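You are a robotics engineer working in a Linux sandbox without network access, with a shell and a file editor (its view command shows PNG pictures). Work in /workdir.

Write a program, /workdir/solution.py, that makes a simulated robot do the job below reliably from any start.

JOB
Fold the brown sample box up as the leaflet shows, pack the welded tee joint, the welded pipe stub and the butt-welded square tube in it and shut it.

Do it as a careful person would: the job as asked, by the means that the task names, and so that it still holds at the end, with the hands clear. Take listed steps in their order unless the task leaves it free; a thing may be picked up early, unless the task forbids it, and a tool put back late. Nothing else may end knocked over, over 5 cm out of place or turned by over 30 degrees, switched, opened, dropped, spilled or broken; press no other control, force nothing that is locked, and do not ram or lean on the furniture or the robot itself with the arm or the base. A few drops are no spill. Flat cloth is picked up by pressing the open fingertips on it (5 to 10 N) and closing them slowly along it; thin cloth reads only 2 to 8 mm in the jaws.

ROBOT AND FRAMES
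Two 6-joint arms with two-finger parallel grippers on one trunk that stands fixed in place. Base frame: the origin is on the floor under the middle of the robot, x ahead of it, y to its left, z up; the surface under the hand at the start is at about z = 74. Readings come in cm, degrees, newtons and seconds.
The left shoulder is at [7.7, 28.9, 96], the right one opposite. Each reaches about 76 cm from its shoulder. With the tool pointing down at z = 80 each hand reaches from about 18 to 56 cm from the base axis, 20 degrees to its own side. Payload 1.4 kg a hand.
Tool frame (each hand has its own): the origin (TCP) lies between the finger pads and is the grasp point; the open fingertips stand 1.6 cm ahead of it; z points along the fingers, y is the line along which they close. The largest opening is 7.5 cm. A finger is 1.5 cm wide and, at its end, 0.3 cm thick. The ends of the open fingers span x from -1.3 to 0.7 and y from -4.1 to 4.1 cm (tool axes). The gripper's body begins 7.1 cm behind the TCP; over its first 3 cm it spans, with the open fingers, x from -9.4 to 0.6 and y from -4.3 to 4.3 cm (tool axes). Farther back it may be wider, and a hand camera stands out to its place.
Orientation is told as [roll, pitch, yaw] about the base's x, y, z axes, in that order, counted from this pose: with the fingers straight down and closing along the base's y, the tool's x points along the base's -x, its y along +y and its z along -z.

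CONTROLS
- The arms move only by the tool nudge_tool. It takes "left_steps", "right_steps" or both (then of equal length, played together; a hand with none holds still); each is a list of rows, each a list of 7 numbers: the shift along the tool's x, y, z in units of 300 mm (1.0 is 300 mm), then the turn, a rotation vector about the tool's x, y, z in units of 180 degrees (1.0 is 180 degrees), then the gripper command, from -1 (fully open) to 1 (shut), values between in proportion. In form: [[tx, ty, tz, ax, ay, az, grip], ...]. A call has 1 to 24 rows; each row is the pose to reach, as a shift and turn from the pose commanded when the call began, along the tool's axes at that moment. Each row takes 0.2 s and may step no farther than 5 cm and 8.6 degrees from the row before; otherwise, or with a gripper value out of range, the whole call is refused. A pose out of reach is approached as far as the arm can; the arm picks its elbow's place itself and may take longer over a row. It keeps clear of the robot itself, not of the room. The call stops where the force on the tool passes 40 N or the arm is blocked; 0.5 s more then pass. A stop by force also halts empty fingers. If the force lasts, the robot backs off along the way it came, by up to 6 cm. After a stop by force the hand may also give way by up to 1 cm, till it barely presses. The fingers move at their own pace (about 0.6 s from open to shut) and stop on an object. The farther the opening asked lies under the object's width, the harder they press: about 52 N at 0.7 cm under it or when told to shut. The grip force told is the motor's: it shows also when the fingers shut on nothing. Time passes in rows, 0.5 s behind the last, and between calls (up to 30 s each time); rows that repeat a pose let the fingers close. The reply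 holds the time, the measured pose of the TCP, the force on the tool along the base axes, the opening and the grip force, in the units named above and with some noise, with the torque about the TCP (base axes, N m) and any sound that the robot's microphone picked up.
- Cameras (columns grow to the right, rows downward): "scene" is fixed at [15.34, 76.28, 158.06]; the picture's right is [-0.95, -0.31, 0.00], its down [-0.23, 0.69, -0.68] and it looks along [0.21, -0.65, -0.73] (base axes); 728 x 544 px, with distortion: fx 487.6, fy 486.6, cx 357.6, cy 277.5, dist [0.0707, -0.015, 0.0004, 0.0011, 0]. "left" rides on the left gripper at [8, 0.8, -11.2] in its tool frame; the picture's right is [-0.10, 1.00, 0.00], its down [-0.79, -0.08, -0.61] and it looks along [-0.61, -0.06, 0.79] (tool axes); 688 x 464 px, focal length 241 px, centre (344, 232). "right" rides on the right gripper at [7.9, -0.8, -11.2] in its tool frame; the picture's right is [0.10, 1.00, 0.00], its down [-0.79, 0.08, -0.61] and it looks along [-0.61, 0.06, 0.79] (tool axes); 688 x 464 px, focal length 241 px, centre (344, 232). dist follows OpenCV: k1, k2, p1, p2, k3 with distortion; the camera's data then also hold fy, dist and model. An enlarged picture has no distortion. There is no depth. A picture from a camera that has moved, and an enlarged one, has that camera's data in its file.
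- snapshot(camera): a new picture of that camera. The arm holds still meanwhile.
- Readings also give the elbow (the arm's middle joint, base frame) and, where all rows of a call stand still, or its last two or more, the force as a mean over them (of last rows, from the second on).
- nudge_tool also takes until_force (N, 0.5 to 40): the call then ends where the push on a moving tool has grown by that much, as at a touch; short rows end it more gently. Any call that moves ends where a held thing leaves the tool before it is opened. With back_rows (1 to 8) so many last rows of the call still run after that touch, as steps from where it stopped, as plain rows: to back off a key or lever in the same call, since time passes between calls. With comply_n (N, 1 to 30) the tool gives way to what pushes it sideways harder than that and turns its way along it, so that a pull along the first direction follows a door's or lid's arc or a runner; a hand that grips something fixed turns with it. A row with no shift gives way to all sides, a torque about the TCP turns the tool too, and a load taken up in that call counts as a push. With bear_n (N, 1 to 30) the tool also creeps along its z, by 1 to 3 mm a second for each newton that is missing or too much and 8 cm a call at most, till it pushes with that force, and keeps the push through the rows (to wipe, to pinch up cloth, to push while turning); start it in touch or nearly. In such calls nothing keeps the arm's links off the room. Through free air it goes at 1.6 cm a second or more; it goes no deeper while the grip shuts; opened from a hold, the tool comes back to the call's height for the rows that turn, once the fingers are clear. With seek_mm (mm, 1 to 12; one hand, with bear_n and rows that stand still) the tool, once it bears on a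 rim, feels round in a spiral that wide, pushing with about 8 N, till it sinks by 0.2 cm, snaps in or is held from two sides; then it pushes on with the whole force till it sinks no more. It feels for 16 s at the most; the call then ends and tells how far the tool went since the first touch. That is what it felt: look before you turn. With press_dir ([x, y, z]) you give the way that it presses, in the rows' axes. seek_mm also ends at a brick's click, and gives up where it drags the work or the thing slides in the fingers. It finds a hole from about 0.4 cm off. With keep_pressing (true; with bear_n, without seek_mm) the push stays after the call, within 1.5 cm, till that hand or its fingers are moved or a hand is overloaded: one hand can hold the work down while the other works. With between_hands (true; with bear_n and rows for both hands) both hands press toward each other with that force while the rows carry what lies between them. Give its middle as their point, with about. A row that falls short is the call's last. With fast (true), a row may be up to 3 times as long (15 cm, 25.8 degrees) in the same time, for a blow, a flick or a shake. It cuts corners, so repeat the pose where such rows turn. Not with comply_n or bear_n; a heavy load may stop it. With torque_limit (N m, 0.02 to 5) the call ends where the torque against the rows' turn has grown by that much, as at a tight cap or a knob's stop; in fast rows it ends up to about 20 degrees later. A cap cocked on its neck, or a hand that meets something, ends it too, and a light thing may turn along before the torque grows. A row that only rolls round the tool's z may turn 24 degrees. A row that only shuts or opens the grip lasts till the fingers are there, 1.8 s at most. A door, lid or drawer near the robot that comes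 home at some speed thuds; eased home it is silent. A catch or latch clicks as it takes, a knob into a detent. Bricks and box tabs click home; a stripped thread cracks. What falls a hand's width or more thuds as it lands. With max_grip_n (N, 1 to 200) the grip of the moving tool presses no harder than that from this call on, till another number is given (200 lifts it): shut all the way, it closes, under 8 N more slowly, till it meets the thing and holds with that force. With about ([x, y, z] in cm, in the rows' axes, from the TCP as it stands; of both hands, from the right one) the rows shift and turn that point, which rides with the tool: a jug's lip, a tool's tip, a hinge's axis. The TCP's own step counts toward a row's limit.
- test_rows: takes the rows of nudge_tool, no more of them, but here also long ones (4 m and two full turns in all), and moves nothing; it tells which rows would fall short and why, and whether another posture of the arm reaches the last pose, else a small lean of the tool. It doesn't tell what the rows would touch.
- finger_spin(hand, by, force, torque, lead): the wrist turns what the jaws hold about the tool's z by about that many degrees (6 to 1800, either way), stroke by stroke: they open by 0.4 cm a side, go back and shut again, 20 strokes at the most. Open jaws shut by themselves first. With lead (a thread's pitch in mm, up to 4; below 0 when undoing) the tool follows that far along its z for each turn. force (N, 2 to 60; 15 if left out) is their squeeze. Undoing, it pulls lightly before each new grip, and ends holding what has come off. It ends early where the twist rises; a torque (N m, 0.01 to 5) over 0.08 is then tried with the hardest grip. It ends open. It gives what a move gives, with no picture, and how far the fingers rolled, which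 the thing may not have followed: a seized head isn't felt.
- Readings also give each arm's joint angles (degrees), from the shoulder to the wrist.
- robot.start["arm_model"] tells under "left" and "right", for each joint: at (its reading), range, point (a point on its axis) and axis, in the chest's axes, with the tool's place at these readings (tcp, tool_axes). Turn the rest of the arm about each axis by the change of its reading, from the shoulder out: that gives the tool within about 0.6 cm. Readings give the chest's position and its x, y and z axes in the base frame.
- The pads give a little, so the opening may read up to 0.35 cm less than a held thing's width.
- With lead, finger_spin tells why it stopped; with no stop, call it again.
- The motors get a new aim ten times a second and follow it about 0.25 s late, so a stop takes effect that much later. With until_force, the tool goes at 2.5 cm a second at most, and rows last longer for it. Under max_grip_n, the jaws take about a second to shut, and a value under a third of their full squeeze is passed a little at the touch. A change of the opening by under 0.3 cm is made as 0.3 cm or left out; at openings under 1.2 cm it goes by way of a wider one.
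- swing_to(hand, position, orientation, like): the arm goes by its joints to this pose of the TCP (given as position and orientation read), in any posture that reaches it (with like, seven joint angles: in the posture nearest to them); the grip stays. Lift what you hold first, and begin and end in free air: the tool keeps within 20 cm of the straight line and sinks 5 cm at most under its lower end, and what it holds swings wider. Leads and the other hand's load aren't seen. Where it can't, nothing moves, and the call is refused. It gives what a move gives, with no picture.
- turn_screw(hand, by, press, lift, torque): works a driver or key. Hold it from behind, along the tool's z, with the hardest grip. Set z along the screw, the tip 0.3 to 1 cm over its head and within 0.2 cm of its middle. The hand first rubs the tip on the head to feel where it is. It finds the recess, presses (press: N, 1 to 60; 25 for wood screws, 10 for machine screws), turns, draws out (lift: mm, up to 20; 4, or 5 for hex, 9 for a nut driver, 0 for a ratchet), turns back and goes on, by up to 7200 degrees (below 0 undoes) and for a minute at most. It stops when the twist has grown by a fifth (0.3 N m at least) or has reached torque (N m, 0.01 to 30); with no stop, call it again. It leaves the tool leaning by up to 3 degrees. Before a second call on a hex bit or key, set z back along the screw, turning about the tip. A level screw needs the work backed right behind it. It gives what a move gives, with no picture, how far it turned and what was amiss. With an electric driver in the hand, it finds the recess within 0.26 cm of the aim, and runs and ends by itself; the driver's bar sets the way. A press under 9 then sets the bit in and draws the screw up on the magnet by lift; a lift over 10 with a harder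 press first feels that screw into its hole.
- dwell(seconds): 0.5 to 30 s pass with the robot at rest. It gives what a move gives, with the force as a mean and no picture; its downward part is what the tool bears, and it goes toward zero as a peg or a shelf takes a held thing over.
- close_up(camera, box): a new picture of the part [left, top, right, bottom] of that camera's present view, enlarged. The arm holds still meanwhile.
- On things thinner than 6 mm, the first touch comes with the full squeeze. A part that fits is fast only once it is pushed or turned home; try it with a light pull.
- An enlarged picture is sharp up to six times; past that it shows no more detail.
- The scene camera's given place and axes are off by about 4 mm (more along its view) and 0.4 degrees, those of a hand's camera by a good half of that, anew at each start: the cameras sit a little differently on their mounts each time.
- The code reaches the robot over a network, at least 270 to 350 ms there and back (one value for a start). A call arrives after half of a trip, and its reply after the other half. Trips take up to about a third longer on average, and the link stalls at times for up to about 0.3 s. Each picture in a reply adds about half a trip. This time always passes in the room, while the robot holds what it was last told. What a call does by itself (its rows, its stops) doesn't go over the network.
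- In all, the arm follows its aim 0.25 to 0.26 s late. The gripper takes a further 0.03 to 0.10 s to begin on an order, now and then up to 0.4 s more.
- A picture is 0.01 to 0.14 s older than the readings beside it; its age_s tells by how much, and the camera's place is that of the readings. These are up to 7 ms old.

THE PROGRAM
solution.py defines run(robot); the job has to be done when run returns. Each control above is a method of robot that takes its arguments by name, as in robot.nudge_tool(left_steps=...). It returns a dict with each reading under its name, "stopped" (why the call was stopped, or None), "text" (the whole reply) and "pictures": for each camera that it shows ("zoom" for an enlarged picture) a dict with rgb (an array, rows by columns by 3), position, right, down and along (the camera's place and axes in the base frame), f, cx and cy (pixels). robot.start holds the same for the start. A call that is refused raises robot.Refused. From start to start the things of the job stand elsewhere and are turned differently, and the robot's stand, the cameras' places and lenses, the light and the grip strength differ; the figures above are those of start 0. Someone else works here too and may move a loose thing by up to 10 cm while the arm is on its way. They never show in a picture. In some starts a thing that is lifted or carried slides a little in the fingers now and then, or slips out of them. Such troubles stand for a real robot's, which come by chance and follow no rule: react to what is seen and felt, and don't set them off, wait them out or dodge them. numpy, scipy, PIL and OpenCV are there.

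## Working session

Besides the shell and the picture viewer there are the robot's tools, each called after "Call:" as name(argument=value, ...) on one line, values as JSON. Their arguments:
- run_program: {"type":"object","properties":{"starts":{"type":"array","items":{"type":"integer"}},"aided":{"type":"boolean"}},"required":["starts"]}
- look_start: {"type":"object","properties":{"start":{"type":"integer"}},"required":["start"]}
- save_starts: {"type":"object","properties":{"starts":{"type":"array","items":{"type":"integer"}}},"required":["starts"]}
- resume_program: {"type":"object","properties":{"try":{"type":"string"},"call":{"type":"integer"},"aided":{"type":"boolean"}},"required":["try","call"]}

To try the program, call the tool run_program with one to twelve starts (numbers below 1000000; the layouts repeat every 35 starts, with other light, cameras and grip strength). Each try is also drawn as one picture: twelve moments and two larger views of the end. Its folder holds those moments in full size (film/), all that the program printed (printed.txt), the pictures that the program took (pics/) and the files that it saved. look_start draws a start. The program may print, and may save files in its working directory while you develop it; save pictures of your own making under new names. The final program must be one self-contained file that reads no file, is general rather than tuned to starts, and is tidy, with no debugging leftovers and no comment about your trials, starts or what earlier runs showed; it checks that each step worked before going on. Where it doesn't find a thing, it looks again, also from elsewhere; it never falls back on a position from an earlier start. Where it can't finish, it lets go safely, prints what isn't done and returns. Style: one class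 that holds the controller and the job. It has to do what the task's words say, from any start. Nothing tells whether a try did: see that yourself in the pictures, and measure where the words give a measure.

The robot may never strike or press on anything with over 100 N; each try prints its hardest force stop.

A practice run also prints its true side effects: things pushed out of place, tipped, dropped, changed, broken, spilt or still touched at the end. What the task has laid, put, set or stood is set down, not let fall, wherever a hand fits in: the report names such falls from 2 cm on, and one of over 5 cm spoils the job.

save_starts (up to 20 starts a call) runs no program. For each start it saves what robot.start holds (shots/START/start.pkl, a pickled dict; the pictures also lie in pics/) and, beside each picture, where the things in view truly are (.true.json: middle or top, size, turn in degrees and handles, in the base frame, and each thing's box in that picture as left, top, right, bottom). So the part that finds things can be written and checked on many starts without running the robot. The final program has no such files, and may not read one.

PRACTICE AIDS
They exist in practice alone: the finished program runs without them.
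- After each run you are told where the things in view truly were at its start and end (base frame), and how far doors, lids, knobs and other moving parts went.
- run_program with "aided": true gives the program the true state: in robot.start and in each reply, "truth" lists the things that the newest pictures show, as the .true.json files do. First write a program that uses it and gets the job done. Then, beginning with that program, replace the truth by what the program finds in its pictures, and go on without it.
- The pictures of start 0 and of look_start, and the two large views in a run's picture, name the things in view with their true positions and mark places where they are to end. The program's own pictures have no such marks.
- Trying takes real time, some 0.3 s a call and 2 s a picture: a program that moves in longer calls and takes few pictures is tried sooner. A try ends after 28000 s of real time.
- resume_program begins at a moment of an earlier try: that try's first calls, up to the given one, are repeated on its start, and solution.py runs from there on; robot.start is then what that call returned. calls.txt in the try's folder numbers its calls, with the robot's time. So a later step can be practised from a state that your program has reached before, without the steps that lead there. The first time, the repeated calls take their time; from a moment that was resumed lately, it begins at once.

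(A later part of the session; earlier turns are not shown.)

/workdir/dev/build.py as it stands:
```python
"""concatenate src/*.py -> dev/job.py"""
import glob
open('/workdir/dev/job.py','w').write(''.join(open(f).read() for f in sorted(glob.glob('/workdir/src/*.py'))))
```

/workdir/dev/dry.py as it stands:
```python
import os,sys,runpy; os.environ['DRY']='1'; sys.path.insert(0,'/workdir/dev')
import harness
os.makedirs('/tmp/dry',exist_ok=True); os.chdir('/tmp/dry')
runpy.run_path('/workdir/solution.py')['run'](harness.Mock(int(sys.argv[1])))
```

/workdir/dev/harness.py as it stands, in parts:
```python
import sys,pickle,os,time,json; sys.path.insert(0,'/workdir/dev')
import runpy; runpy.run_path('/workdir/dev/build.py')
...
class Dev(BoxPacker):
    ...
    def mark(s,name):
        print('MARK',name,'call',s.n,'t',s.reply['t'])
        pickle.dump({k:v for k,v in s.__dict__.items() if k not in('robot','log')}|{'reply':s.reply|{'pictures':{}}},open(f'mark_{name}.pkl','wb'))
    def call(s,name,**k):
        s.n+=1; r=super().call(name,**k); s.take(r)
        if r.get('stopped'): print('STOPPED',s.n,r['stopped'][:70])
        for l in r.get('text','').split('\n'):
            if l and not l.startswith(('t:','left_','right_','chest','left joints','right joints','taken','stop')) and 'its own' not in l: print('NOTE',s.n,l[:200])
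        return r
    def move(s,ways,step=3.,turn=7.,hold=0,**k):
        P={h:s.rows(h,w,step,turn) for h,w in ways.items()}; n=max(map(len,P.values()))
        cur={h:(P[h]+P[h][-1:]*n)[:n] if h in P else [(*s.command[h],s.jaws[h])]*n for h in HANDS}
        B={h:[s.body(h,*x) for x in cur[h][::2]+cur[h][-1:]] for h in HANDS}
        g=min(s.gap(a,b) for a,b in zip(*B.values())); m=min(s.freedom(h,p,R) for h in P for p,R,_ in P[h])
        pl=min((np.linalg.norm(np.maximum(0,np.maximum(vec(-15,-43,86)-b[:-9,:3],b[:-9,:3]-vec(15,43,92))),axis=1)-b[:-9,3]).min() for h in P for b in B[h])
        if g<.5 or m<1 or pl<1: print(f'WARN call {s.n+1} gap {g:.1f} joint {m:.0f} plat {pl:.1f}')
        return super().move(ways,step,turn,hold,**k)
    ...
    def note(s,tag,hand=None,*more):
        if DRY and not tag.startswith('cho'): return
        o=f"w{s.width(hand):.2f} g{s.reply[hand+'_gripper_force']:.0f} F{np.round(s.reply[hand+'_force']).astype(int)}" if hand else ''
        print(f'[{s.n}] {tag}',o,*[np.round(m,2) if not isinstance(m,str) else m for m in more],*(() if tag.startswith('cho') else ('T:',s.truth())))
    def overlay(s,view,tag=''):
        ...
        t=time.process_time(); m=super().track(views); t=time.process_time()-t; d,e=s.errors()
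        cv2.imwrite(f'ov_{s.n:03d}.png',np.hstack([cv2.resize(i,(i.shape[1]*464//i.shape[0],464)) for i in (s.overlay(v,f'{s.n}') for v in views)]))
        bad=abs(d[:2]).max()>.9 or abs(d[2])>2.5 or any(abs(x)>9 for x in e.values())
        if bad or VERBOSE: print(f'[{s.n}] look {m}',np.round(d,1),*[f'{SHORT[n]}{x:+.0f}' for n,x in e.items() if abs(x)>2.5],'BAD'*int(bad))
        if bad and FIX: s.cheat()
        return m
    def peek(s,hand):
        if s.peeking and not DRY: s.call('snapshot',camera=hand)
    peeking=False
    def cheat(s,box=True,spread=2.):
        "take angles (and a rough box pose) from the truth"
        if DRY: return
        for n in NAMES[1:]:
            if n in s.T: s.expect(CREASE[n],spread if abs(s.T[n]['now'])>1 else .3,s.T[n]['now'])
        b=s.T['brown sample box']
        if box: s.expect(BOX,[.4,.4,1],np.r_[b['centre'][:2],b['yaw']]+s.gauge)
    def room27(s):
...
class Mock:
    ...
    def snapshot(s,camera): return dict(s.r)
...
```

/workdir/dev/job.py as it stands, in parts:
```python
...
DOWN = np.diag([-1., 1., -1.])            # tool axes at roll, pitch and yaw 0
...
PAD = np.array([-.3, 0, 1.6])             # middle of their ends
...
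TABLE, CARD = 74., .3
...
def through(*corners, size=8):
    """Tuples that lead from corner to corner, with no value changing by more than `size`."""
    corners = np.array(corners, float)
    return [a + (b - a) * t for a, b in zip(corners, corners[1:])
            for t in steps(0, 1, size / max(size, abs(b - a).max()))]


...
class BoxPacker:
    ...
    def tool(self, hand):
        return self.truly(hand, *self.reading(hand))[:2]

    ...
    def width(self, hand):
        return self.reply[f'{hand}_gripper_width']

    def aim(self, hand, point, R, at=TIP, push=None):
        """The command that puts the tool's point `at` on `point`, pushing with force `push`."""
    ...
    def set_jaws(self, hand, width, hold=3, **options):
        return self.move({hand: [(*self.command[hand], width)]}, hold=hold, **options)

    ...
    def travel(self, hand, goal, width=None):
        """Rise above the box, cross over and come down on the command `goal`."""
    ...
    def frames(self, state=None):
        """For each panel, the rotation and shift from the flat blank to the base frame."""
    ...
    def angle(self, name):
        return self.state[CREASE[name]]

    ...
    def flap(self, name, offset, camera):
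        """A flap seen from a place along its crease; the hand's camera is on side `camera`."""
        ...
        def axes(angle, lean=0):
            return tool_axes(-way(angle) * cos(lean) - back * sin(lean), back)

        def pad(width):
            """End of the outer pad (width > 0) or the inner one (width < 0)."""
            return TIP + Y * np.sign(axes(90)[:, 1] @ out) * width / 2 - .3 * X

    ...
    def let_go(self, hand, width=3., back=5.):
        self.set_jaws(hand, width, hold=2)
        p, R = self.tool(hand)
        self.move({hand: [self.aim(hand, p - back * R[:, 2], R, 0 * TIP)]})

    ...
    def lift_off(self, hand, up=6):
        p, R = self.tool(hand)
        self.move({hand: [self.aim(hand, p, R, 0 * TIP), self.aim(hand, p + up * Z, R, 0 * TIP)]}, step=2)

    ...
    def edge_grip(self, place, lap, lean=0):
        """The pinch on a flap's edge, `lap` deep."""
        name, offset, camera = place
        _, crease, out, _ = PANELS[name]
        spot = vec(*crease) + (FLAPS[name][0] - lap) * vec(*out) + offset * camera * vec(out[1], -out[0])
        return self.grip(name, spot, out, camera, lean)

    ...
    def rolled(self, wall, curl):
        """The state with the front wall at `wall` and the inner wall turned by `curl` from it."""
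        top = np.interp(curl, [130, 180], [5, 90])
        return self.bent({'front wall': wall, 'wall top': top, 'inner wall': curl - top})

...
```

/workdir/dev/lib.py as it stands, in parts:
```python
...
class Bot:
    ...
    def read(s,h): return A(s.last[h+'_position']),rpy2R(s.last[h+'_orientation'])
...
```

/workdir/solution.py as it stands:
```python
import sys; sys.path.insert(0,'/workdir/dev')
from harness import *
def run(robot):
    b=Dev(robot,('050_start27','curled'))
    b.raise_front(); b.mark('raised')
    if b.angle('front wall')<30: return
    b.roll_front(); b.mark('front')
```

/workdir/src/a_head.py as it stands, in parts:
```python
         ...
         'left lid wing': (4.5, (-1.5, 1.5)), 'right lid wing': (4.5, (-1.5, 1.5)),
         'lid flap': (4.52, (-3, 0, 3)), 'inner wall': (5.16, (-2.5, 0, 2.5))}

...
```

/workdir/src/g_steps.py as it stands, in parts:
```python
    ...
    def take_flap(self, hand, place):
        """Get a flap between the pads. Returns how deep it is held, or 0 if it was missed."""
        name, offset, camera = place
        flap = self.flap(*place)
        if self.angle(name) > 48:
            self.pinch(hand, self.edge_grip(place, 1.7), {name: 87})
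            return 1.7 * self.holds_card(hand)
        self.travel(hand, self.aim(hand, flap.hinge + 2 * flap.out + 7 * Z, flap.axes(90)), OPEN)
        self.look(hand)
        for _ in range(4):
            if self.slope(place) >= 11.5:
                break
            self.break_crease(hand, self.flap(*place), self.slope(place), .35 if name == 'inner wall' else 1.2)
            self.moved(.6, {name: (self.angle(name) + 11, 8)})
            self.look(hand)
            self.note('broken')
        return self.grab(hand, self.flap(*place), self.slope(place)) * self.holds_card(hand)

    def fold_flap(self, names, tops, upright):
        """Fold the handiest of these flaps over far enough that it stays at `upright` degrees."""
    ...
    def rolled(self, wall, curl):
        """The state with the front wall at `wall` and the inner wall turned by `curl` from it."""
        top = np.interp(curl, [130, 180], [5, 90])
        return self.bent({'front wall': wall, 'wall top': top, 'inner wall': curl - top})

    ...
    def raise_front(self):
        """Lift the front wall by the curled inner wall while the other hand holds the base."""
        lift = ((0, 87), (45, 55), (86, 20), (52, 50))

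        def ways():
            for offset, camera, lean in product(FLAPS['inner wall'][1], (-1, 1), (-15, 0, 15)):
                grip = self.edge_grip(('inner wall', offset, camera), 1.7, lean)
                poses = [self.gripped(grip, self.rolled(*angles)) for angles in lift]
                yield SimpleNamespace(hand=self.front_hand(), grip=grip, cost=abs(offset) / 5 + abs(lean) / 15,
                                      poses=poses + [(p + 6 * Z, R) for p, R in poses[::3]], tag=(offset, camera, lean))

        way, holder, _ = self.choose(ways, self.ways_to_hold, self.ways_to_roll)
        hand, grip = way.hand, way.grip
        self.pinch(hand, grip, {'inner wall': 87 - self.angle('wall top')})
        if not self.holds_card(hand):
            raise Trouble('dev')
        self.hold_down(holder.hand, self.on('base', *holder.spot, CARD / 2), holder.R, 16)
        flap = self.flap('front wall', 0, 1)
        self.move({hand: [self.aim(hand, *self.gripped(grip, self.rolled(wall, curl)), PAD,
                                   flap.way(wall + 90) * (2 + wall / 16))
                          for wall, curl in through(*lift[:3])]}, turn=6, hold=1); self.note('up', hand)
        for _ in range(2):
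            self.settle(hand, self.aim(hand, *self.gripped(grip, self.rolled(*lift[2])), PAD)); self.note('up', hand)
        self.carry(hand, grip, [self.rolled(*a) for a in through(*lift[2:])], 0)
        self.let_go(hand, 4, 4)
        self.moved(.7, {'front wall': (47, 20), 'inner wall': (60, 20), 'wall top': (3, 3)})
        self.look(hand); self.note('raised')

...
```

View /workdir/start0/pics/000_scene.png

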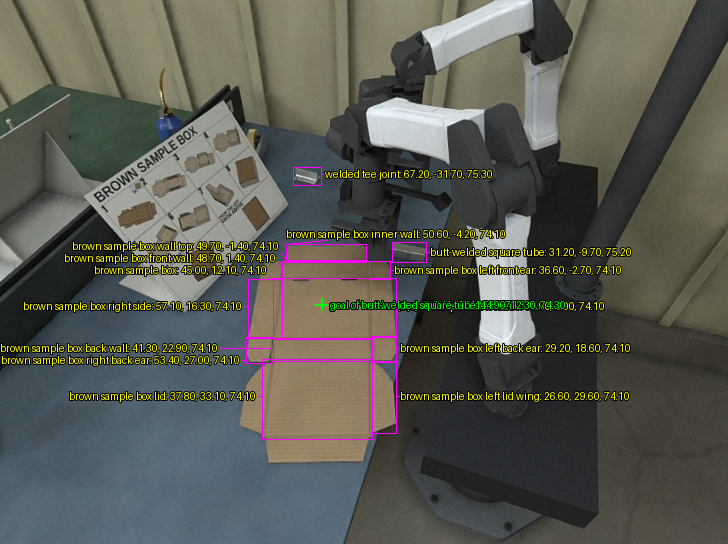

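```bash
cd /workdir && python3 dev/dry.py 27 2>&1 | tail -20; ls pics | head -50; ls runs | tail -5
```

```text
[180] choose  -58.93 8.0 [33. 13. 21.]
[190] choose  8.0 8.0 [33. 13. 21.]
[190] chose  right (0, 1, 15) 8.0
[190] chose  left (-1, 0, 30) 8.17
[190] chose  right (2.5, 1) 8.1
WARN call 200 gap 14.5 joint 34 plat 0.2
MARK raised call 208 t 393.0
MARK front call 218 t 393.0
m.png
top.png
046_start27
047_start27
048_start27
049_start27
050_start27
```

Call:
resume_program(try="050_start27", call=180, aided=true)

```text
start 27: the program ran to its end; ended at 476 s after 38 calls; force stops 0; side effects: sample box is still touched; picture: runs/051_start27/film.png
truly, at the start (base frame, cm): brown sample box middle [42.6, 14.8, 74.1], turned 8.0 degrees; welded tee joint middle [27.0, -19.1, 75.3], turned 24.0 degrees; brown sample box inside top [42.5, 15.0, 74.3], turned 8.0 degrees; welded pipe stub middle [38.2, -19.8, 75.3], turned 172.0 degrees; butt-welded square tube middle [48.7, -13.4, 75.2], turned 116.0 degrees; brown sample box inner wall middle [44.8, -2.3, 74.1], turned to -0.0 degrees (shut 90.0, open 0.0); brown sample box left front ear middle [31.4, 2.0, 74.1], turned to -0.0 degrees (shut 90.0, open 0.0); brown sample box wall top middle [44.4, 0.7, 74.1], turned to -0.0 degrees (shut 90.0, open 0.0); brown sample box left side middle [29.9, 13.2, 74.1], turned to 0.0 degrees (shut 90.0, open 0.0); brown sample box front wall middle [44.1, 3.6, 74.1], turned to -0.0 degrees (shut 90.0, open 0.0); brown sample box left back ear middle [28.4, 24.3, 74.1], turned to 0.0 degrees (shut 90.0, open 0.0); brown sample box back wall middle [41.1, 26.1, 74.1], turned to -0.0 degrees (shut 90.0, open 0.0); brown sample box right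 front ear middle [56.7, 5.4, 74.1], turned to -0.0 degrees (shut 90.0, open 0.0); brown sample box left lid wing middle [27.9, 35.6, 74.1], turned to 0.0 degrees (shut 90.0, open 0.0); brown sample box right side middle [55.3, 16.5, 74.1], turned to 0.0 degrees (shut 90.0, open 0.0); brown sample box lid middle [39.6, 36.8, 74.1], turned to 0.0 degrees (shut 90.0, open 0.0)
truly, at the end (base frame, cm): brown sample box middle [34.3, 13.6, 74.1], turned 20.0 degrees; welded tee joint middle [27.0, -19.1, 75.3], turned 24.0 degrees; brown sample box inside top [34.2, 13.8, 74.3], turned 20.0 degrees; welded pipe stub middle [38.2, -19.8, 75.3], turned 172.0 degrees; butt-welded square tube middle [48.7, -13.4, 75.2], turned 116.0 degrees; brown sample box inner wall middle [38.3, 2.7, 81.5], turned to 48.6 degrees (shut 90.0, open 0.0); brown sample box left back ear middle [24.0, 19.2, 77.2], turned to 80.1 degrees (shut 90.0, open 0.0); brown sample box back wall middle [30.3, 24.2, 74.1], turned to 0.1 degrees (shut 90.0, open 0.0); brown sample box left side middle [24.4, 9.9, 76.8], turned to 81.8 degrees (shut 90.0, open 0.0); brown sample box wall top middle [38.5, 2.3, 78.7], turned to 1.4 degrees (shut 90.0, open 0.0); brown sample box front wall middle [37.9, 4.0, 76.3], turned to 52.9 degrees (shut 90.0, open 0.0); brown sample box left front ear middle [30.1, 2.7, 77.2], turned to 81.4 degrees (shut 90.0, open 0.0); brown sample box right back ear middle [38.4, 24.5, 77.2], turned to 80.2 degrees (shut 90.0, open 0.0); brown sample box right side middle [44.1, 17.3, 76.8], turned to 82.1 degrees (shut 90.0, open 0.0); brown sample box right front ear middle [44.5, 8.1, 77.2], turned to 81.5 degrees (shut 90.0, open 0.0); brown sample box lid middle [26.6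, 34.3, 74.2], turned to -0.1 degrees (shut 90.0, open 0.0)
truly, parts that move: brown sample box inner wall turns from 90 (shut) to 0 (open) degrees: -0 at the start, -0 to 115.1 on the way, 48.6 at the end; brown sample box left front ear turns from 90 (shut) to 0 (open) degrees: -0 at the start, -2.1 to 154.8 on the way, 81.4 at the end; brown sample box wall top turns from 90 (shut) to 0 (open) degrees: -0 at the start, -1.6 to 13.3 on the way, 1.4 at the end; brown sample box left side turns from 90 (shut) to 0 (open) degrees: 0 at the start, 0 to 87.2 on the way, 81.8 at the end; brown sample box front wall turns from 90 (shut) to 0 (open) degrees: -0 at the start, -0.2 to 93.3 on the way, 52.9 at the end; brown sample box left back ear turns from 90 (shut) to 0 (open) degrees: 0 at the start, -2.2 to 154 on the way, 80.1 at the end; brown sample box back wall turns from 90 (shut) to 0 (open) degrees: -0 at the start, -0.2 to 0.3 on the way, 0.1 at the end; brown sample box right front ear turns from 90 (shut) to 0 (open) degrees: -0 at the start, -7.2 to 153.6 on the way, 81.5 at the end
[180] choose  -58.93 8.0 [33. 13. 21.]
[185] pinched w0.21 g52 F[ 2 -1  0] T: IW=68 LS=83 LFE=81 LBE=80 RS=89 RFE=81 RBE=80 |38.8,25.9,-6
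[190] choose  7.6 7.6 [33.71 13.9  20.2 ]
[190] chose  right (0, 1, 15) 7.6
[190] chose  left (-1, 0, 30) 8.56
[190] chose  right (2.5, 1) 7.66
[197] pinched w0.21 g45 F[-1 -1  0] T: WT=3 IW=83 LS=83 LFE=80 LBE=80 RS=83 RFE=81 RBE=80 |34.3,13.6,21
[201] up w0.23 g45 F[ 0 -7  0] T: FW=92 WT=-2 IW=16 LS=80 LFE=100 LBE=80 RS=80 RFE=100 RBE=80 |34.3,13.6,20
[202] up w0.23 g45 F[ 4 -2  2] T: FW=92 WT=-2 IW=16 LS=80 LFE=100 LBE=80 RS=80 RFE=101 RBE=80 |34.3,13.6,20
[203] up w0.23 g45 F[5 0 3] T: FW=92 WT=-2 IW=16 LS=80 LFE=100 LBE=80 RS=80 RFE=100 RBE=80 |34.3,13.6,20
[208] raised  T: FW=50 IW=49 LS=80 LFE=81 LBE=80 RS=80 RFE=81 RBE=80 |34.3,13.6,20
MARK raised call 208 t 451.5
[210] roll w4.50 g0 F[ 2 -1  0] T: FW=52 IW=49 LS=80 LFE=81 LBE=80 RS=80 RFE=81 RBE=80 |34.3,13.6,20
[211] roll w5.49 g0 F[-1 -3  5] T: FW=63 WT=5 IW=81 LS=79 LFE=83 LBE=80 RS=80 RFE=83 RBE=80 |34.3,13.6,20
[212] roll w4.31 g1 F[ 0 -3  9] T: FW=93 WT=8 IW=89 LS=82 LFE=110 LBE=80 RS=82 RFE=107 RBE=80 |34.3,13.6,20
[213] roll w2.43 g0 F[ 0 -6 12] T: FW=92 WT=10 IW=89 LS=82 LFE=108 LBE=80 RS=82 RFE=106 RBE=80 |34.3,13.6,20
[214] roll w2.32 g20 F[-1 -6 15] T: FW=92 WT=6 IW=93 LS=83 LFE=107 LBE=80 RS=82 RFE=105 RBE=80 |34.3,13.6,20
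[215] roll w1.10 g12 F[ 2 -4 15] T: FW=92 WT=7 IW=93 LS=83 LFE=107 LBE=80 RS=82 RFE=105 RBE=80 |34.3,13.6,20
[216] squeezed w0.00 g30 F[ 2 -5 17] T: FW=92 WT=7 IW=76 LS=83 LFE=107 LBE=80 RS=82 RFE=106 RBE=80 |34.3,13.6,20
[218] done  T: FW=53 IW=49 LS=82 LFE=82 LBE=80 RS=82 RFE=82 RBE=80 |34.3,13.6,20
MARK front call 218 t 475.6
```

View /workdir/runs/051_start27/film.png

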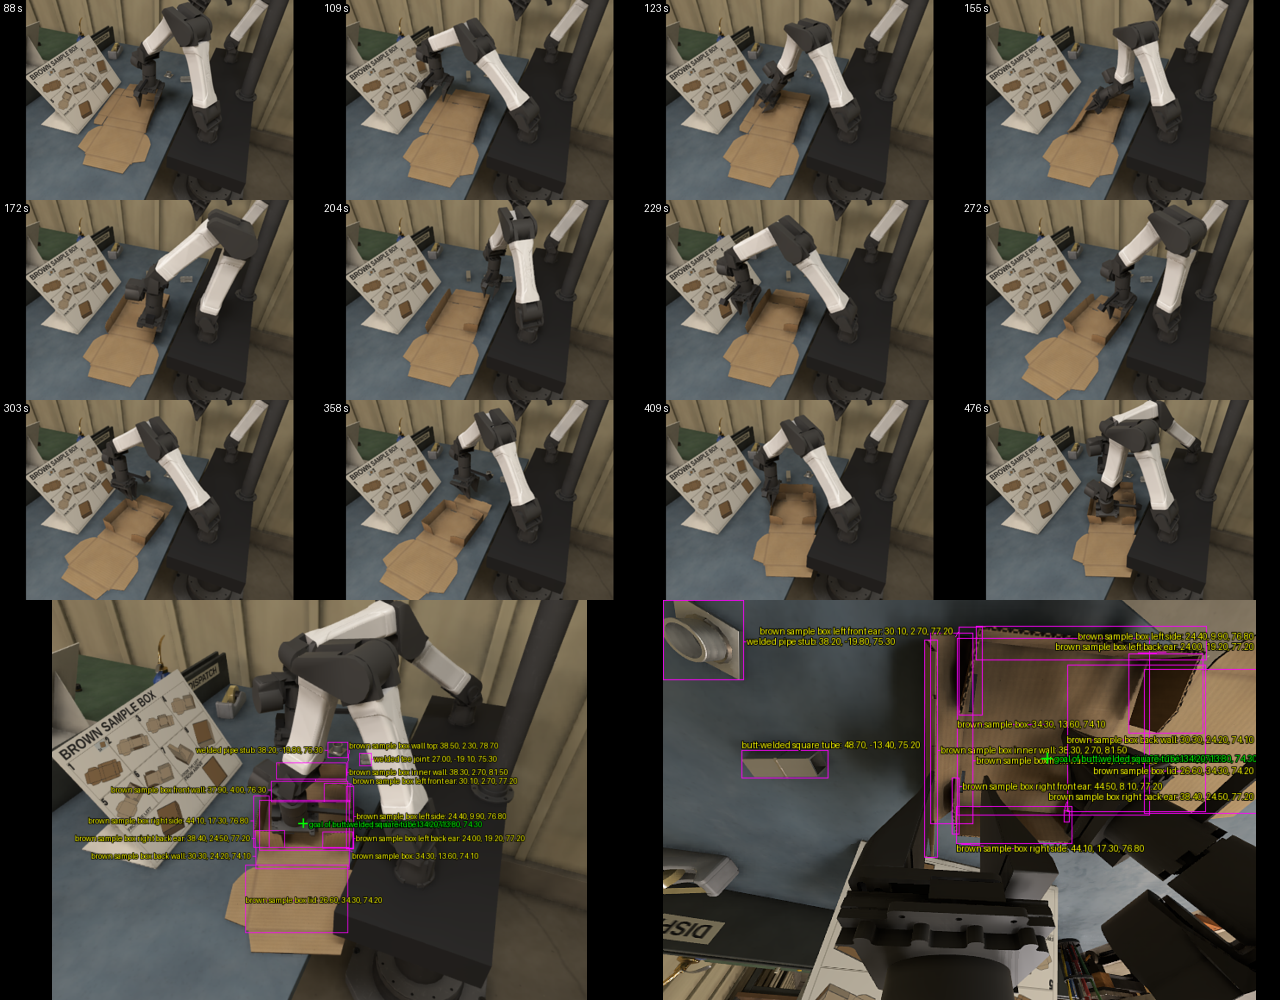

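```bash
cd /workdir && python3 - <<'E'
import re
s=open('dev/harness.py').read()
s=s.replace("""        print(f'[{s.n}] {tag}',o,""","""        if hand and s.tips:
            p,R=s.tool(hand); B,t=(x[0] for x in s.frames())
            o+=' tips '+' '.join(str(np.round((p+R@(PAD+Y*k*s.width(hand)/2)-t)@B+[0,0,.15],1)) for k in(-1,1))+' z'+str(np.round(R[:,2]@B,2))
        print(f'[{s.n}] {tag}',o,""").replace("    peeking=False","    peeking=False; tips=False")
open('dev/harness.py','w').write(s)
E
cat > solution.py <<'E'
import sys; sys.path.insert(0,'/workdir/dev')
from harness import *
def run(robot):
    b=Dev(robot,('051_start27','raised')); b.tips=True
    hand='right'; flap=b.flap('front wall',2.5,1)
    wall0,curl0=b.angle('front wall'),b.angle('wall top')+b.angle('inner wall')
    panel,spot,_=b.edge_grip(('inner wall',2.5,1),1.7)
    def on_wall(wall,curl):
        turns,shifts=b.frames(b.rolled(wall,curl)); return turns[panel]@(spot-CARD/2*Z)+shifts[panel]
    def row(tip,tool,w,push): return (*b.aim(hand,tip,flap.axes(tool),flap.pad(-w),push),w)
    start=row(on_wall(wall0,curl0-25),70,6,0*Z)
    b.travel(hand,start[:2],6)
    way=[row(on_wall(w,c),t,wd,-f*Z-g*flap.out) for w,c,t,wd,f,g in through((wall0,curl0-25,70,6,0,0),(wall0,curl0,70,6,0,0),(wall0+10,88,70,6,3,2),(84,96,80,5.5,6,0),size=6)]
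    b.move({hand:way},hold=1); b.note('p1',hand)
    def inside(d,z): return flap.hinge-d*flap.out+(z-.15)*Z
    for d,z,t,w,f in ((3.1,5,86,5,8),(3,4,88,4,9),(2.8,3,88,3.3,9),(2.4,2,88,2.6,7),(1.6,1.2,88,1.8,5),(.8,1,90,.9,3)):
        b.move({hand:[row(inside(d,z),t,w,-f*Z)]},step=.5,turn=3,hold=2,max_grip_n=25); b.note('p2',hand)
    b.set_jaws(hand,0,max_grip_n=200); b.note('sq',hand); b.mark('sq')
    b.let_go(hand,3.5,7); b.note('done',hand); b.snapshot(hand)
E
python3 dev/dry.py 27
```

```text
MARK sq call 217 t 451.5
```

Call:
resume_program(try="051_start27", call=208, aided=true)

```text
start 27: the program ran to its end; ended at 479 s after 12 calls; force stops 0; side effects: sample box is still touched; sample box inner is still touched; picture: runs/052_start27/film.png
truly, at the start (base frame, cm): brown sample box middle [42.6, 14.8, 74.1], turned 8.0 degrees; welded tee joint middle [27.0, -19.1, 75.3], turned 24.0 degrees; brown sample box inside top [42.5, 15.0, 74.3], turned 8.0 degrees; welded pipe stub middle [38.2, -19.8, 75.3], turned 172.0 degrees; butt-welded square tube middle [48.7, -13.4, 75.2], turned 116.0 degrees; brown sample box inner wall middle [44.8, -2.3, 74.1], turned to -0.0 degrees (shut 90.0, open 0.0); brown sample box left front ear middle [31.4, 2.0, 74.1], turned to -0.0 degrees (shut 90.0, open 0.0); brown sample box wall top middle [44.4, 0.7, 74.1], turned to -0.0 degrees (shut 90.0, open 0.0); brown sample box left side middle [29.9, 13.2, 74.1], turned to 0.0 degrees (shut 90.0, open 0.0); brown sample box front wall middle [44.1, 3.6, 74.1], turned to -0.0 degrees (shut 90.0, open 0.0); brown sample box left back ear middle [28.4, 24.3, 74.1], turned to 0.0 degrees (shut 90.0, open 0.0); brown sample box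 back wall middle [41.1, 26.1, 74.1], turned to -0.0 degrees (shut 90.0, open 0.0); brown sample box right front ear middle [56.7, 5.4, 74.1], turned to -0.0 degrees (shut 90.0, open 0.0); brown sample box left lid wing middle [27.9, 35.6, 74.1], turned to 0.0 degrees (shut 90.0, open 0.0); brown sample box right side middle [55.3, 16.5, 74.1], turned to 0.0 degrees (shut 90.0, open 0.0); brown sample box lid middle [39.6, 36.8, 74.1], turned to 0.0 degrees (shut 90.0, open 0.0)
truly, at the end (base frame, cm): brown sample box middle [34.3, 13.6, 74.1], turned 20.0 degrees; welded tee joint middle [27.0, -19.1, 75.3], turned 24.0 degrees; brown sample box inside top [34.2, 13.7, 74.3], turned 20.0 degrees; welded pipe stub middle [38.2, -19.8, 75.3], turned 172.0 degrees; butt-welded square tube middle [48.7, -13.4, 75.2], turned 116.0 degrees; brown sample box inner wall middle [37.0, 6.3, 80.5], turned to 87.1 degrees (shut 90.0, open 0.0); brown sample box wall top middle [37.8, 3.9, 79.6], turned to 7.4 degrees (shut 90.0, open 0.0); brown sample box front wall middle [37.5, 4.7, 76.7], turned to 72.9 degrees (shut 90.0, open 0.0); brown sample box left back ear middle [24.1, 19.2, 77.1], turned to 80.1 degrees (shut 90.0, open 0.0); brown sample box left front ear middle [30.1, 3.0, 77.1], turned to 86.7 degrees (shut 90.0, open 0.0); brown sample box back wall middle [30.4, 24.2, 74.2], turned to 0.2 degrees (shut 90.0, open 0.0); brown sample box left side middle [24.5, 10.0, 76.8], turned to 83.6 degrees (shut 90.0, open 0.0); brown sample box right back ear middle [38.4, 24.4, 77.1], turned to 80.1 degrees (shut 90.0, open 0.0); brown sample box right side middle [44.1, 17.2, 76.8], turned to 83.6 degrees (shut 90.0, open 0.0); brown sample box lid middle [26.7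, 34.3, 74.2], turned to -0.2 degrees (shut 90.0, open 0.0); brown sample box left lid wing middle [15.5, 30.6, 74.2], turned to 0.1 degrees (shut 90.0, open 0.0)
truly, parts that move: brown sample box inner wall turns from 90 (shut) to 0 (open) degrees: -0 at the start, -0 to 128 on the way, 87.1 at the end; brown sample box left front ear turns from 90 (shut) to 0 (open) degrees: -0 at the start, -0 to 100.4 on the way, 86.7 at the end; brown sample box wall top turns from 90 (shut) to 0 (open) degrees: -0 at the start, -1.6 to 19.6 on the way, 7.4 at the end; brown sample box left side turns from 90 (shut) to 0 (open) degrees: 0 at the start, 0 to 86.4 on the way, 83.6 at the end; brown sample box front wall turns from 90 (shut) to 0 (open) degrees: -0 at the start, -0.1 to 92 on the way, 72.9 at the end; brown sample box left back ear turns from 90 (shut) to 0 (open) degrees: 0 at the start, 0 to 80.3 on the way, 80.1 at the end; brown sample box back wall turns from 90 (shut) to 0 (open) degrees: -0 at the start, -0 to 0.2 on the way, 0.2 at the end; brown sample box right front ear turns from 90 (shut) to 0 (open) degrees: -0 at the start, -0 to 100.8 on the way, 86.7 at the end
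[210] p1 w5.42 g0 F[-2 -3  7] tips [ -2.4 -11.5   5.4] [-2.4 -6.1  6.3] z[-0.01  0.16 -0.99] T: FW=90 WT=7 IW=91 LS=80 LFE=97 LBE=80 RS=79 RFE=91 RBE=80 |34.3,13.6,20
[211] p2 w5.00 g0 F[ 1 -2 10] tips [ -2.4 -11.1   5.8] [-2.4 -6.1  6.1] z[-0.    0.06 -1.  ] T: FW=91 WT=9 IW=92 LS=81 LFE=98 LBE=80 RS=80 RFE=92 RBE=80 |34.3,13.6,20
[212] p2 w3.95 g0 F[-1 -4 14] tips [ -2.4 -10.    5.8] [-2.4 -6.1  5.9] z[-0.01  0.04 -1.  ] T: FW=91 WT=9 IW=96 LS=82 LFE=97 LBE=80 RS=80 RFE=91 RBE=80 |34.3,13.6,20
[213] p2 w3.27 g0 F[ 0 -2 16] tips [-2.4 -9.4  5.5] [-2.4 -6.1  5.6] z[-0.01  0.04 -1.  ] T: FW=91 WT=11 IW=101 LS=84 LFE=96 LBE=80 RS=81 RFE=91 RBE=80 |34.3,13.6,20
[214] p2 w2.68 g11 F[-1 -2 16] tips [-2.4 -8.7  4.9] [-2.4 -6.   5.1] z[-0.    0.06 -1.  ] T: FW=90 WT=12 IW=110 LS=84 LFE=91 LBE=80 RS=82 RFE=91 RBE=80 |34.3,13.6,20
[215] p2 w2.26 g24 F[ 4  3 17] tips [-2.3 -8.8  4.8] [-2.3 -6.5  5. ] z[ 0.    0.06 -1.  ] T: FW=90 WT=12 IW=118 LS=84 LFE=90 LBE=80 RS=83 RFE=90 RBE=80 |34.3,13.6,20
[216] p2 w1.98 g24 F[ 5  3 15] tips [-2.3 -8.6  4.8] [-2.3 -6.7  4.9] z[ 0.    0.04 -1.  ] T: FW=90 WT=13 IW=122 LS=85 LFE=90 LBE=80 RS=84 RFE=90 RBE=80 |34.3,13.6,20
[217] sq w1.50 g35 F[-2 -4 15] tips [-2.3 -8.6  4.8] [-2.3 -7.1  4.9] z[-0.    0.03 -1.  ] T: FW=90 WT=20 IW=126 LS=86 LFE=90 LBE=80 RS=86 RFE=90 RBE=80 |34.3,13.6,20
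MARK sq call 217 t 474.4
[219] done w3.61 g0 F[-4 -4 -1] tips [-1.8 -9.3  7.6] [-1.8 -5.7  7.7] z[ 0.    0.02 -1.  ] T: FW=73 WT=7 IW=87 LS=84 LFE=87 LBE=80 RS=84 RFE=87 RBE=80 |34.3,13.6,20
```

```bash
cd /workdir && cat > solution.py <<'E'
import sys; sys.path.insert(0,'/workdir/dev')
from harness import *
def run(robot):
    b=Dev(robot,('051_start27','raised')); b.tips=True
    hand='right'; flap=b.flap('front wall',2.5,1)
    wall0,curl0=b.angle('front wall'),b.angle('wall top')+b.angle('inner wall')
    panel,spot,_=b.edge_grip(('inner wall',2.5,1),1.2)
    def on_wall(wall,curl):
        turns,shifts=b.frames(b.rolled(wall,curl)); return turns[panel]@(spot-CARD/2*Z)+shifts[panel]
    def row(tip,tool,w,push): return (*b.aim(hand,tip,flap.axes(tool),flap.pad(-w),push),w)
    start=row(on_wall(wall0,curl0-25),70,6,0*Z)
    b.travel(hand,start[:2],6)
    way=[row(on_wall(w,c),t,wd,-f*Z-g*flap.out) for w,c,t,wd,f,g in through((wall0,curl0-25,70,6,0,0),(wall0,curl0,70,6,0,0),(wall0+10,88,70,6,3,2),(90,96,80,6,6,1),size=6)]
    b.move({hand:way},hold=1); b.note('p1',hand)
    def inside(d,z): return flap.hinge-d*flap.out+(z-.15)*Z
    for d,z,t,w,f in ((3.9,4.5,88,5.5,10),(3.8,3.2,90,4.6,12),(3.3,2.6,90,3.5,12),(2.4,2,90,2.6,10),(1.6,1.7,90,1.8,8),(.8,1.5,90,.9,6)):
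        b.move({hand:[row(inside(d,z),t,w,-f*Z)]},step=.5,turn=3,hold=2,max_grip_n=40); b.note('p2',hand)
    b.set_jaws(hand,0,max_grip_n=200); b.note('sq',hand); b.mark('sq')
    b.set_jaws(hand,3.5); b.note('open',hand); b.lift_off(hand,9); b.note('done',hand); b.snapshot(hand)
E
python3 dev/dry.py 27
```

```text
MARK sq call 217 t 451.5
```

Call:
resume_program(try="051_start27", call=208, aided=true)

```text
start 27: the program ran to its end; ended at 477 s after 12 calls; force stops 0; side effects: sample box is still touched; picture: runs/053_start27/film.png
truly, at the start (base frame, cm): brown sample box middle [42.6, 14.8, 74.1], turned 8.0 degrees; welded tee joint middle [27.0, -19.1, 75.3], turned 24.0 degrees; brown sample box inside top [42.5, 15.0, 74.3], turned 8.0 degrees; welded pipe stub middle [38.2, -19.8, 75.3], turned 172.0 degrees; butt-welded square tube middle [48.7, -13.4, 75.2], turned 116.0 degrees; brown sample box inner wall middle [44.8, -2.3, 74.1], turned to -0.0 degrees (shut 90.0, open 0.0); brown sample box left front ear middle [31.4, 2.0, 74.1], turned to -0.0 degrees (shut 90.0, open 0.0); brown sample box wall top middle [44.4, 0.7, 74.1], turned to -0.0 degrees (shut 90.0, open 0.0); brown sample box left side middle [29.9, 13.2, 74.1], turned to 0.0 degrees (shut 90.0, open 0.0); brown sample box front wall middle [44.1, 3.6, 74.1], turned to -0.0 degrees (shut 90.0, open 0.0); brown sample box left back ear middle [28.4, 24.3, 74.1], turned to 0.0 degrees (shut 90.0, open 0.0); brown sample box back wall middle [41.1, 26.1, 74.1], turned to -0.0 degrees (shut 90.0, open 0.0); brown sample box right front ear middle [56.7, 5.4, 74.1], turned to -0.0 degrees (shut 90.0, open 0.0); brown sample box left lid wing middle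 [27.9, 35.6, 74.1], turned to 0.0 degrees (shut 90.0, open 0.0); brown sample box right side middle [55.3, 16.5, 74.1], turned to 0.0 degrees (shut 90.0, open 0.0); brown sample box lid middle [39.6, 36.8, 74.1], turned to 0.0 degrees (shut 90.0, open 0.0)
truly, at the end (base frame, cm): brown sample box middle [34.3, 13.6, 74.1], turned 20.0 degrees; welded tee joint middle [27.0, -19.1, 75.3], turned 24.0 degrees; brown sample box inside top [34.3, 13.8, 74.3], turned 20.0 degrees; welded pipe stub middle [38.2, -19.8, 75.3], turned 172.0 degrees; butt-welded square tube middle [48.7, -13.4, 75.2], turned 116.0 degrees; brown sample box inner wall middle [37.8, 4.1, 80.5], turned to 71.1 degrees (shut 90.0, open 0.0); brown sample box left back ear middle [24.1, 19.2, 77.1], turned to 80.1 degrees (shut 90.0, open 0.0); brown sample box wall top middle [38.5, 2.3, 78.6], turned to 20.4 degrees (shut 90.0, open 0.0); brown sample box back wall middle [30.4, 24.2, 74.2], turned to 0.2 degrees (shut 90.0, open 0.0); brown sample box left front ear middle [30.3, 2.8, 77.1], turned to 82.0 degrees (shut 90.0, open 0.0); brown sample box front wall middle [37.9, 3.9, 76.2], turned to 51.3 degrees (shut 90.0, open 0.0); brown sample box left side middle [24.5, 10.0, 76.8], turned to 83.3 degrees (shut 90.0, open 0.0); brown sample box right back ear middle [38.4, 24.5, 77.1], turned to 80.2 degrees (shut 90.0, open 0.0); brown sample box right front ear middle [44.5, 8.1, 77.1], turned to 82.0 degrees (shut 90.0, open 0.0); brown sample box right side middle [44.1, 17.3, 76.8], turned to 83.2 degrees (shut 90.0, open 0.0); brown sample box lid middle [26.6, 34.3, 74.2], turned to -0.2 degrees (shut 90.0, open 0.0)
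truly, parts that move: brown sample box inner wall turns from 90 (shut) to 0 (open) degrees: -0 at the start, -0 to 124.7 on the way, 71.1 at the end; brown sample box left front ear turns from 90 (shut) to 0 (open) degrees: -0 at the start, -0 to 91.3 on the way, 82 at the end; brown sample box wall top turns from 90 (shut) to 0 (open) degrees: -0 at the start, -0 to 44.1 on the way, 20.4 at the end; brown sample box left side turns from 90 (shut) to 0 (open) degrees: 0 at the start, 0 to 87 on the way, 83.3 at the end; brown sample box front wall turns from 90 (shut) to 0 (open) degrees: -0 at the start, -0 to 90.7 on the way, 51.3 at the end; brown sample box left back ear turns from 90 (shut) to 0 (open) degrees: 0 at the start, 0 to 80.1 on the way, 80.1 at the end; brown sample box back wall turns from 90 (shut) to 0 (open) degrees: -0 at the start, -0 to 0.2 on the way, 0.2 at the end; brown sample box right front ear turns from 90 (shut) to 0 (open) degrees: -0 at the start, -0 to 91.3 on the way, 82 at the end
[210] p1 w6.00 g0 F[-6 -8  8] tips [ -2.5 -11.1   5. ] [-2.5 -5.2  6. ] z[-0.01  0.16 -0.99] T: FW=91 WT=8 IW=92 LS=79 LFE=91 LBE=80 RS=79 RFE=91 RBE=80 |34.3,13.6,20
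[211] p2 w5.59 g0 F[-1 -3 12] tips [ -2.4 -10.9   5.4] [-2.4 -5.3  5.6] z[-0.01  0.03 -1.  ] T: FW=91 WT=10 IW=98 LS=80 LFE=91 LBE=80 RS=80 RFE=91 RBE=80 |34.3,13.6,20
[212] p2 w4.56 g0 F[ 0 -1 16] tips [-2.4 -9.5  4.8] [-2.4 -4.9  4.8] z[-0.    0.01 -1.  ] T: FW=91 WT=13 IW=104 LS=82 LFE=91 LBE=80 RS=82 RFE=91 RBE=80 |34.3,13.6,20
[213] p2 w3.70 g11 F[ 1  0 17] tips [-2.4 -8.8  4.3] [-2.3 -5.1  4.3] z[-0.    0.01 -1.  ] T: FW=90 WT=13 IW=110 LS=82 LFE=90 LBE=80 RS=82 RFE=90 RBE=80 |34.3,13.6,20
[214] p2 w3.02 g29 F[-2 -3 16] tips [-2.4 -8.7  4.2] [-2.4 -5.7  4.2] z[ 0.    0.01 -1.  ] T: FW=90 WT=15 IW=116 LS=83 LFE=90 LBE=80 RS=83 RFE=90 RBE=80 |34.3,13.6,20
[215] p2 w2.34 g29 F[-6 -7 16] tips [-2.4 -8.7  4.2] [-2.4 -6.4  4.2] z[-0.    0.03 -1.  ] T: FW=90 WT=22 IW=118 LS=85 LFE=90 LBE=80 RS=85 RFE=90 RBE=80 |34.3,13.6,20
[216] p2 w1.82 g30 F[ 0  0 15] tips [-2.4 -8.7  4.2] [-2.4 -6.9  4.2] z[ 0.    0.02 -1.  ] T: FW=90 WT=30 IW=120 LS=86 LFE=90 LBE=80 RS=86 RFE=90 RBE=80 |34.3,13.6,20
[217] sq w1.06 g41 F[ 0  0 14] tips [-2.3 -8.7  4.2] [-2.3 -7.6  4.2] z[ 0.    0.02 -1.  ] T: FW=90 WT=44 IW=125 LS=87 LFE=90 LBE=80 RS=87 RFE=90 RBE=80 |34.3,13.6,20
MARK sq call 217 t 472.7
[218] open w3.51 g0 F[4 3 4] tips [-2.4 -9.7  0.7] [-2.4 -6.2  0.7] z[-0.01  0.02 -1.  ] T: FW=90 WT=37 IW=122 LS=87 LFE=90 LBE=80 RS=87 RFE=90 RBE=80 |34.3,13.6,20
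[219] done w3.38 g0 F[5 5 0] tips [-2.2 -9.6  9. ] [-2.2 -6.2  9.1] z[-0.02  0.01 -1.  ] T: FW=52 WT=20 IW=72 LS=83 LFE=82 LBE=80 RS=83 RFE=82 RBE=80 |34.3,13.6,20
```

```bash
cd /workdir && cat > solution.py <<'E'
import sys; sys.path.insert(0,'/workdir/dev')
from harness import *
def run(robot):
    b=Dev(robot,('053_start27','sq')); b.tips=True
    hand='right'; flap=b.flap('front wall',2.5,1)
    def row(tip,tool,w,push): return (*b.aim(hand,tip,flap.axes(tool),flap.pad(-w),push),w)
    def inside(d,z): return flap.hinge-d*flap.out+(z-.15)*Z
    b.set_jaws(hand,3.5); b.note('open',hand)
    b.move({hand:[row(inside(2.5,1.2),90,3.5,0*Z)]},hold=1); b.note('ease',hand)
    b.move({hand:[row(inside(.83,1.2),90,1,0*Z),row(inside(.83,1.2),90,0,0*Z)]},step=.5,hold=3); b.note('sq',hand); b.mark('sq')
    b.call('dwell',seconds=2); b.note('sq',hand)
    b.set_jaws(hand,3.5); b.note('open',hand); b.lift_off(hand,9); b.note('done',hand); b.snapshot(hand)
E
python3 dev/dry.py 27
```

```text
MARK sq call 220 t 472.7
```

Call:
resume_program(try="053_start27", call=217, aided=true)

```text
start 27: the program ran to its end; ended at 486 s after 7 calls; force stops 0; side effects: sample box is still touched; picture: runs/054_start27/film.png
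truly, at the start (base frame, cm): brown sample box middle [42.6, 14.8, 74.1], turned 8.0 degrees; welded tee joint middle [27.0, -19.1, 75.3], turned 24.0 degrees; brown sample box inside top [42.5, 15.0, 74.3], turned 8.0 degrees; welded pipe stub middle [38.2, -19.8, 75.3], turned 172.0 degrees; butt-welded square tube middle [48.7, -13.4, 75.2], turned 116.0 degrees; brown sample box inner wall middle [44.8, -2.3, 74.1], turned to -0.0 degrees (shut 90.0, open 0.0); brown sample box left front ear middle [31.4, 2.0, 74.1], turned to -0.0 degrees (shut 90.0, open 0.0); brown sample box wall top middle [44.4, 0.7, 74.1], turned to -0.0 degrees (shut 90.0, open 0.0); brown sample box left side middle [29.9, 13.2, 74.1], turned to 0.0 degrees (shut 90.0, open 0.0); brown sample box front wall middle [44.1, 3.6, 74.1], turned to -0.0 degrees (shut 90.0, open 0.0); brown sample box left back ear middle [28.4, 24.3, 74.1], turned to 0.0 degrees (shut 90.0, open 0.0); brown sample box back wall middle [41.1, 26.1, 74.1], turned to -0.0 degrees (shut 90.0, open 0.0); brown sample box right front ear middle [56.7, 5.4, 74.1], turned to -0.0 degrees (shut 90.0, open 0.0); brown sample box left lid wing middle [27.9, 35.6, 74.1], turned to 0.0 degrees (shut 90.0, open 0.0); brown sample box right side middle [55.3, 16.5, 74.1], turned to 0.0 degrees (shut 90.0, open 0.0); brown sample box lid middle [39.6, 36.8, 74.1], turned to 0.0 degrees (shut 90.0, open 0.0)
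truly, at the end (base frame, cm): brown sample box middle [34.3, 13.6, 74.1], turned 20.0 degrees; welded tee joint middle [27.0, -19.1, 75.3], turned 24.0 degrees; brown sample box inside top [34.2, 13.8, 74.3], turned 20.0 degrees; welded pipe stub middle [38.2, -19.8, 75.3], turned 172.0 degrees; butt-welded square tube middle [48.7, -13.4, 75.2], turned 116.0 degrees; brown sample box inner wall middle [37.7, 4.5, 80.1], turned to 71.8 degrees (shut 90.0, open 0.0); brown sample box left back ear middle [24.1, 19.3, 77.1], turned to 80.1 degrees (shut 90.0, open 0.0); brown sample box wall top middle [38.5, 2.4, 78.7], turned to 30.6 degrees (shut 90.0, open 0.0); brown sample box back wall middle [30.4, 24.2, 74.2], turned to 0.2 degrees (shut 90.0, open 0.0); brown sample box left front ear middle [30.2, 2.8, 77.1], turned to 82.0 degrees (shut 90.0, open 0.0); brown sample box left side middle [24.5, 10.0, 76.8], turned to 83.3 degrees (shut 90.0, open 0.0); brown sample box front wall middle [37.9, 4.0, 76.2], turned to 51.5 degrees (shut 90.0, open 0.0); brown sample box right back ear middle [38.3, 24.5, 77.1], turned to 80.2 degrees (shut 90.0, open 0.0); brown sample box right front ear middle [44.4, 8.1, 77.1], turned to 82.0 degrees (shut 90.0, open 0.0); brown sample box right side middle [44.1, 17.3, 76.8], turned to 83.2 degrees (shut 90.0, open 0.0); brown sample box lid middle [26.6, 34.4, 74.2], turned to -0.2 degrees (shut 90.0, open 0.0)
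truly, parts that move: brown sample box inner wall turns from 90 (shut) to 0 (open) degrees: -0 at the start, -0 to 124.7 on the way, 71.8 at the end; brown sample box left front ear turns from 90 (shut) to 0 (open) degrees: -0 at the start, -0 to 91.3 on the way, 82 at the end; brown sample box wall top turns from 90 (shut) to 0 (open) degrees: -0 at the start, -0 to 57.8 on the way, 30.6 at the end; brown sample box left side turns from 90 (shut) to 0 (open) degrees: 0 at the start, 0 to 87.7 on the way, 83.3 at the end; brown sample box front wall turns from 90 (shut) to 0 (open) degrees: -0 at the start, -0 to 90.7 on the way, 51.5 at the end; brown sample box left back ear turns from 90 (shut) to 0 (open) degrees: 0 at the start, 0 to 80.1 on the way, 80.1 at the end; brown sample box back wall turns from 90 (shut) to 0 (open) degrees: -0 at the start, -0 to 0.2 on the way, 0.2 at the end; brown sample box right front ear turns from 90 (shut) to 0 (open) degrees: -0 at the start, -0 to 91.3 on the way, 82 at the end
[218] open w3.51 g1 F[4 4 4] tips [-2.4 -9.7  0.7] [-2.4 -6.2  0.7] z[-0.01  0.02 -1.  ] T: FW=90 WT=37 IW=122 LS=87 LFE=90 LBE=80 RS=87 RFE=90 RBE=80 |34.3,13.6,20
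[219] ease w3.51 g0 F[-2  0  0] tips [-2.5 -9.   0.9] [-2.5 -5.5  1. ] z[-0.    0.02 -1.  ] T: FW=89 WT=34 IW=114 LS=87 LFE=90 LBE=80 RS=87 RFE=90 RBE=80 |34.3,13.6,20
[220] sq w0.84 g52 F[-1 -2  0] tips [-2.6 -8.5  0.8] [-2.6 -7.7  0.8] z[-0.01 -0.   -1.  ] T: FW=90 WT=57 IW=122 LS=88 LFE=90 LBE=80 RS=88 RFE=90 RBE=80 |34.3,13.6,20
MARK sq call 220 t 477.8
[221] sq w0.84 g52 F[-1 -3  0] tips [-2.6 -8.5  0.8] [-2.6 -7.7  0.8] z[-0.01 -0.   -1.  ] T: FW=90 WT=58 IW=122 LS=88 LFE=90 LBE=80 RS=88 RFE=90 RBE=80 |34.3,13.6,20
[222] open w3.53 g0 F[-1  1  0] tips [-2.4 -9.2  1.1] [-2.4 -5.7  1.1] z[-0.    0.01 -1.  ] T: FW=88 WT=44 IW=107 LS=88 LFE=89 LBE=80 RS=88 RFE=89 RBE=80 |34.3,13.6,20
[223] done w3.40 g0 F[ 0  0 -2] tips [-2.6 -9.3  8.2] [-2.6 -5.9  8.2] z[-0.04 -0.01 -1.  ] T: FW=52 WT=31 IW=72 LS=83 LFE=82 LBE=80 RS=83 RFE=82 RBE=80 |34.3,13.6,20
```

```bash
cd /workdir
python3 - <<'E'
s=open('src/a_head.py').read()
s=s.replace("""'lid flap': (4.52, (-3, 0, 3)), 'inner wall': (5.16, (-2.5, 0, 2.5))}""","""'lid flap': (4.52, (-3, 0, 3)), 'wall top': (5.84, (-2.5, 0, 2.5)),
         'inner wall': (5.16, (-2.5, 0, 2.5))}""")
open('src/a_head.py','w').write(s)
s=open('src/g_steps.py').read()
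s=s.replace(""", .35 if name == 'inner wall' else 1.2)""",""", 1.2)""")
s=s.replace("""        top = np.interp(curl, [130, 180], [5, 90])
""","""        top = min(curl - 2, 88)
""")
s=s.replace("""{'inner wall': 87 - self.angle('wall top')})""","""{'wall top': 87 - self.angle('inner wall')})""")
s=s.replace("""'inner wall': (60, 20), 'wall top': (3, 3)})""","""'wall top': (50, 20)})""")
open('src/g_steps.py','w').write(s)
E
cat > solution.py <<'E'
import sys; sys.path.insert(0,'/workdir/dev')
from harness import *
def run(robot):
    b=Dev(robot,('050_start27','ears'))
    b.fold_flap(['wall top'],(125,),50); b.mark('curled')
    if b.angle('wall top')<50: return
    b.raise_front(); b.mark('raised')
E
python3 dev/dry.py 27 2>&1 | tail
```

```text
[137] choose  9.0 9.0 [37.94 24.81 -7.08]
[137] chose  left ('wall top', 0, 1, 125) 9.0
MARK curled call 170 t 302.6
[170] choose  -50.96 8.0 [33. 13. 21.]
[180] choose  8.0 8.0 [33. 13. 21.]
[180] chose  right (0, 1, 15) 8.0
[180] chose  left (-1, 0, 30) 8.17
[180] chose  right (2.5, 1) 8.17
WARN call 190 gap 14.0 joint 34 plat 0.2
MARK raised call 198 t 302.6
```

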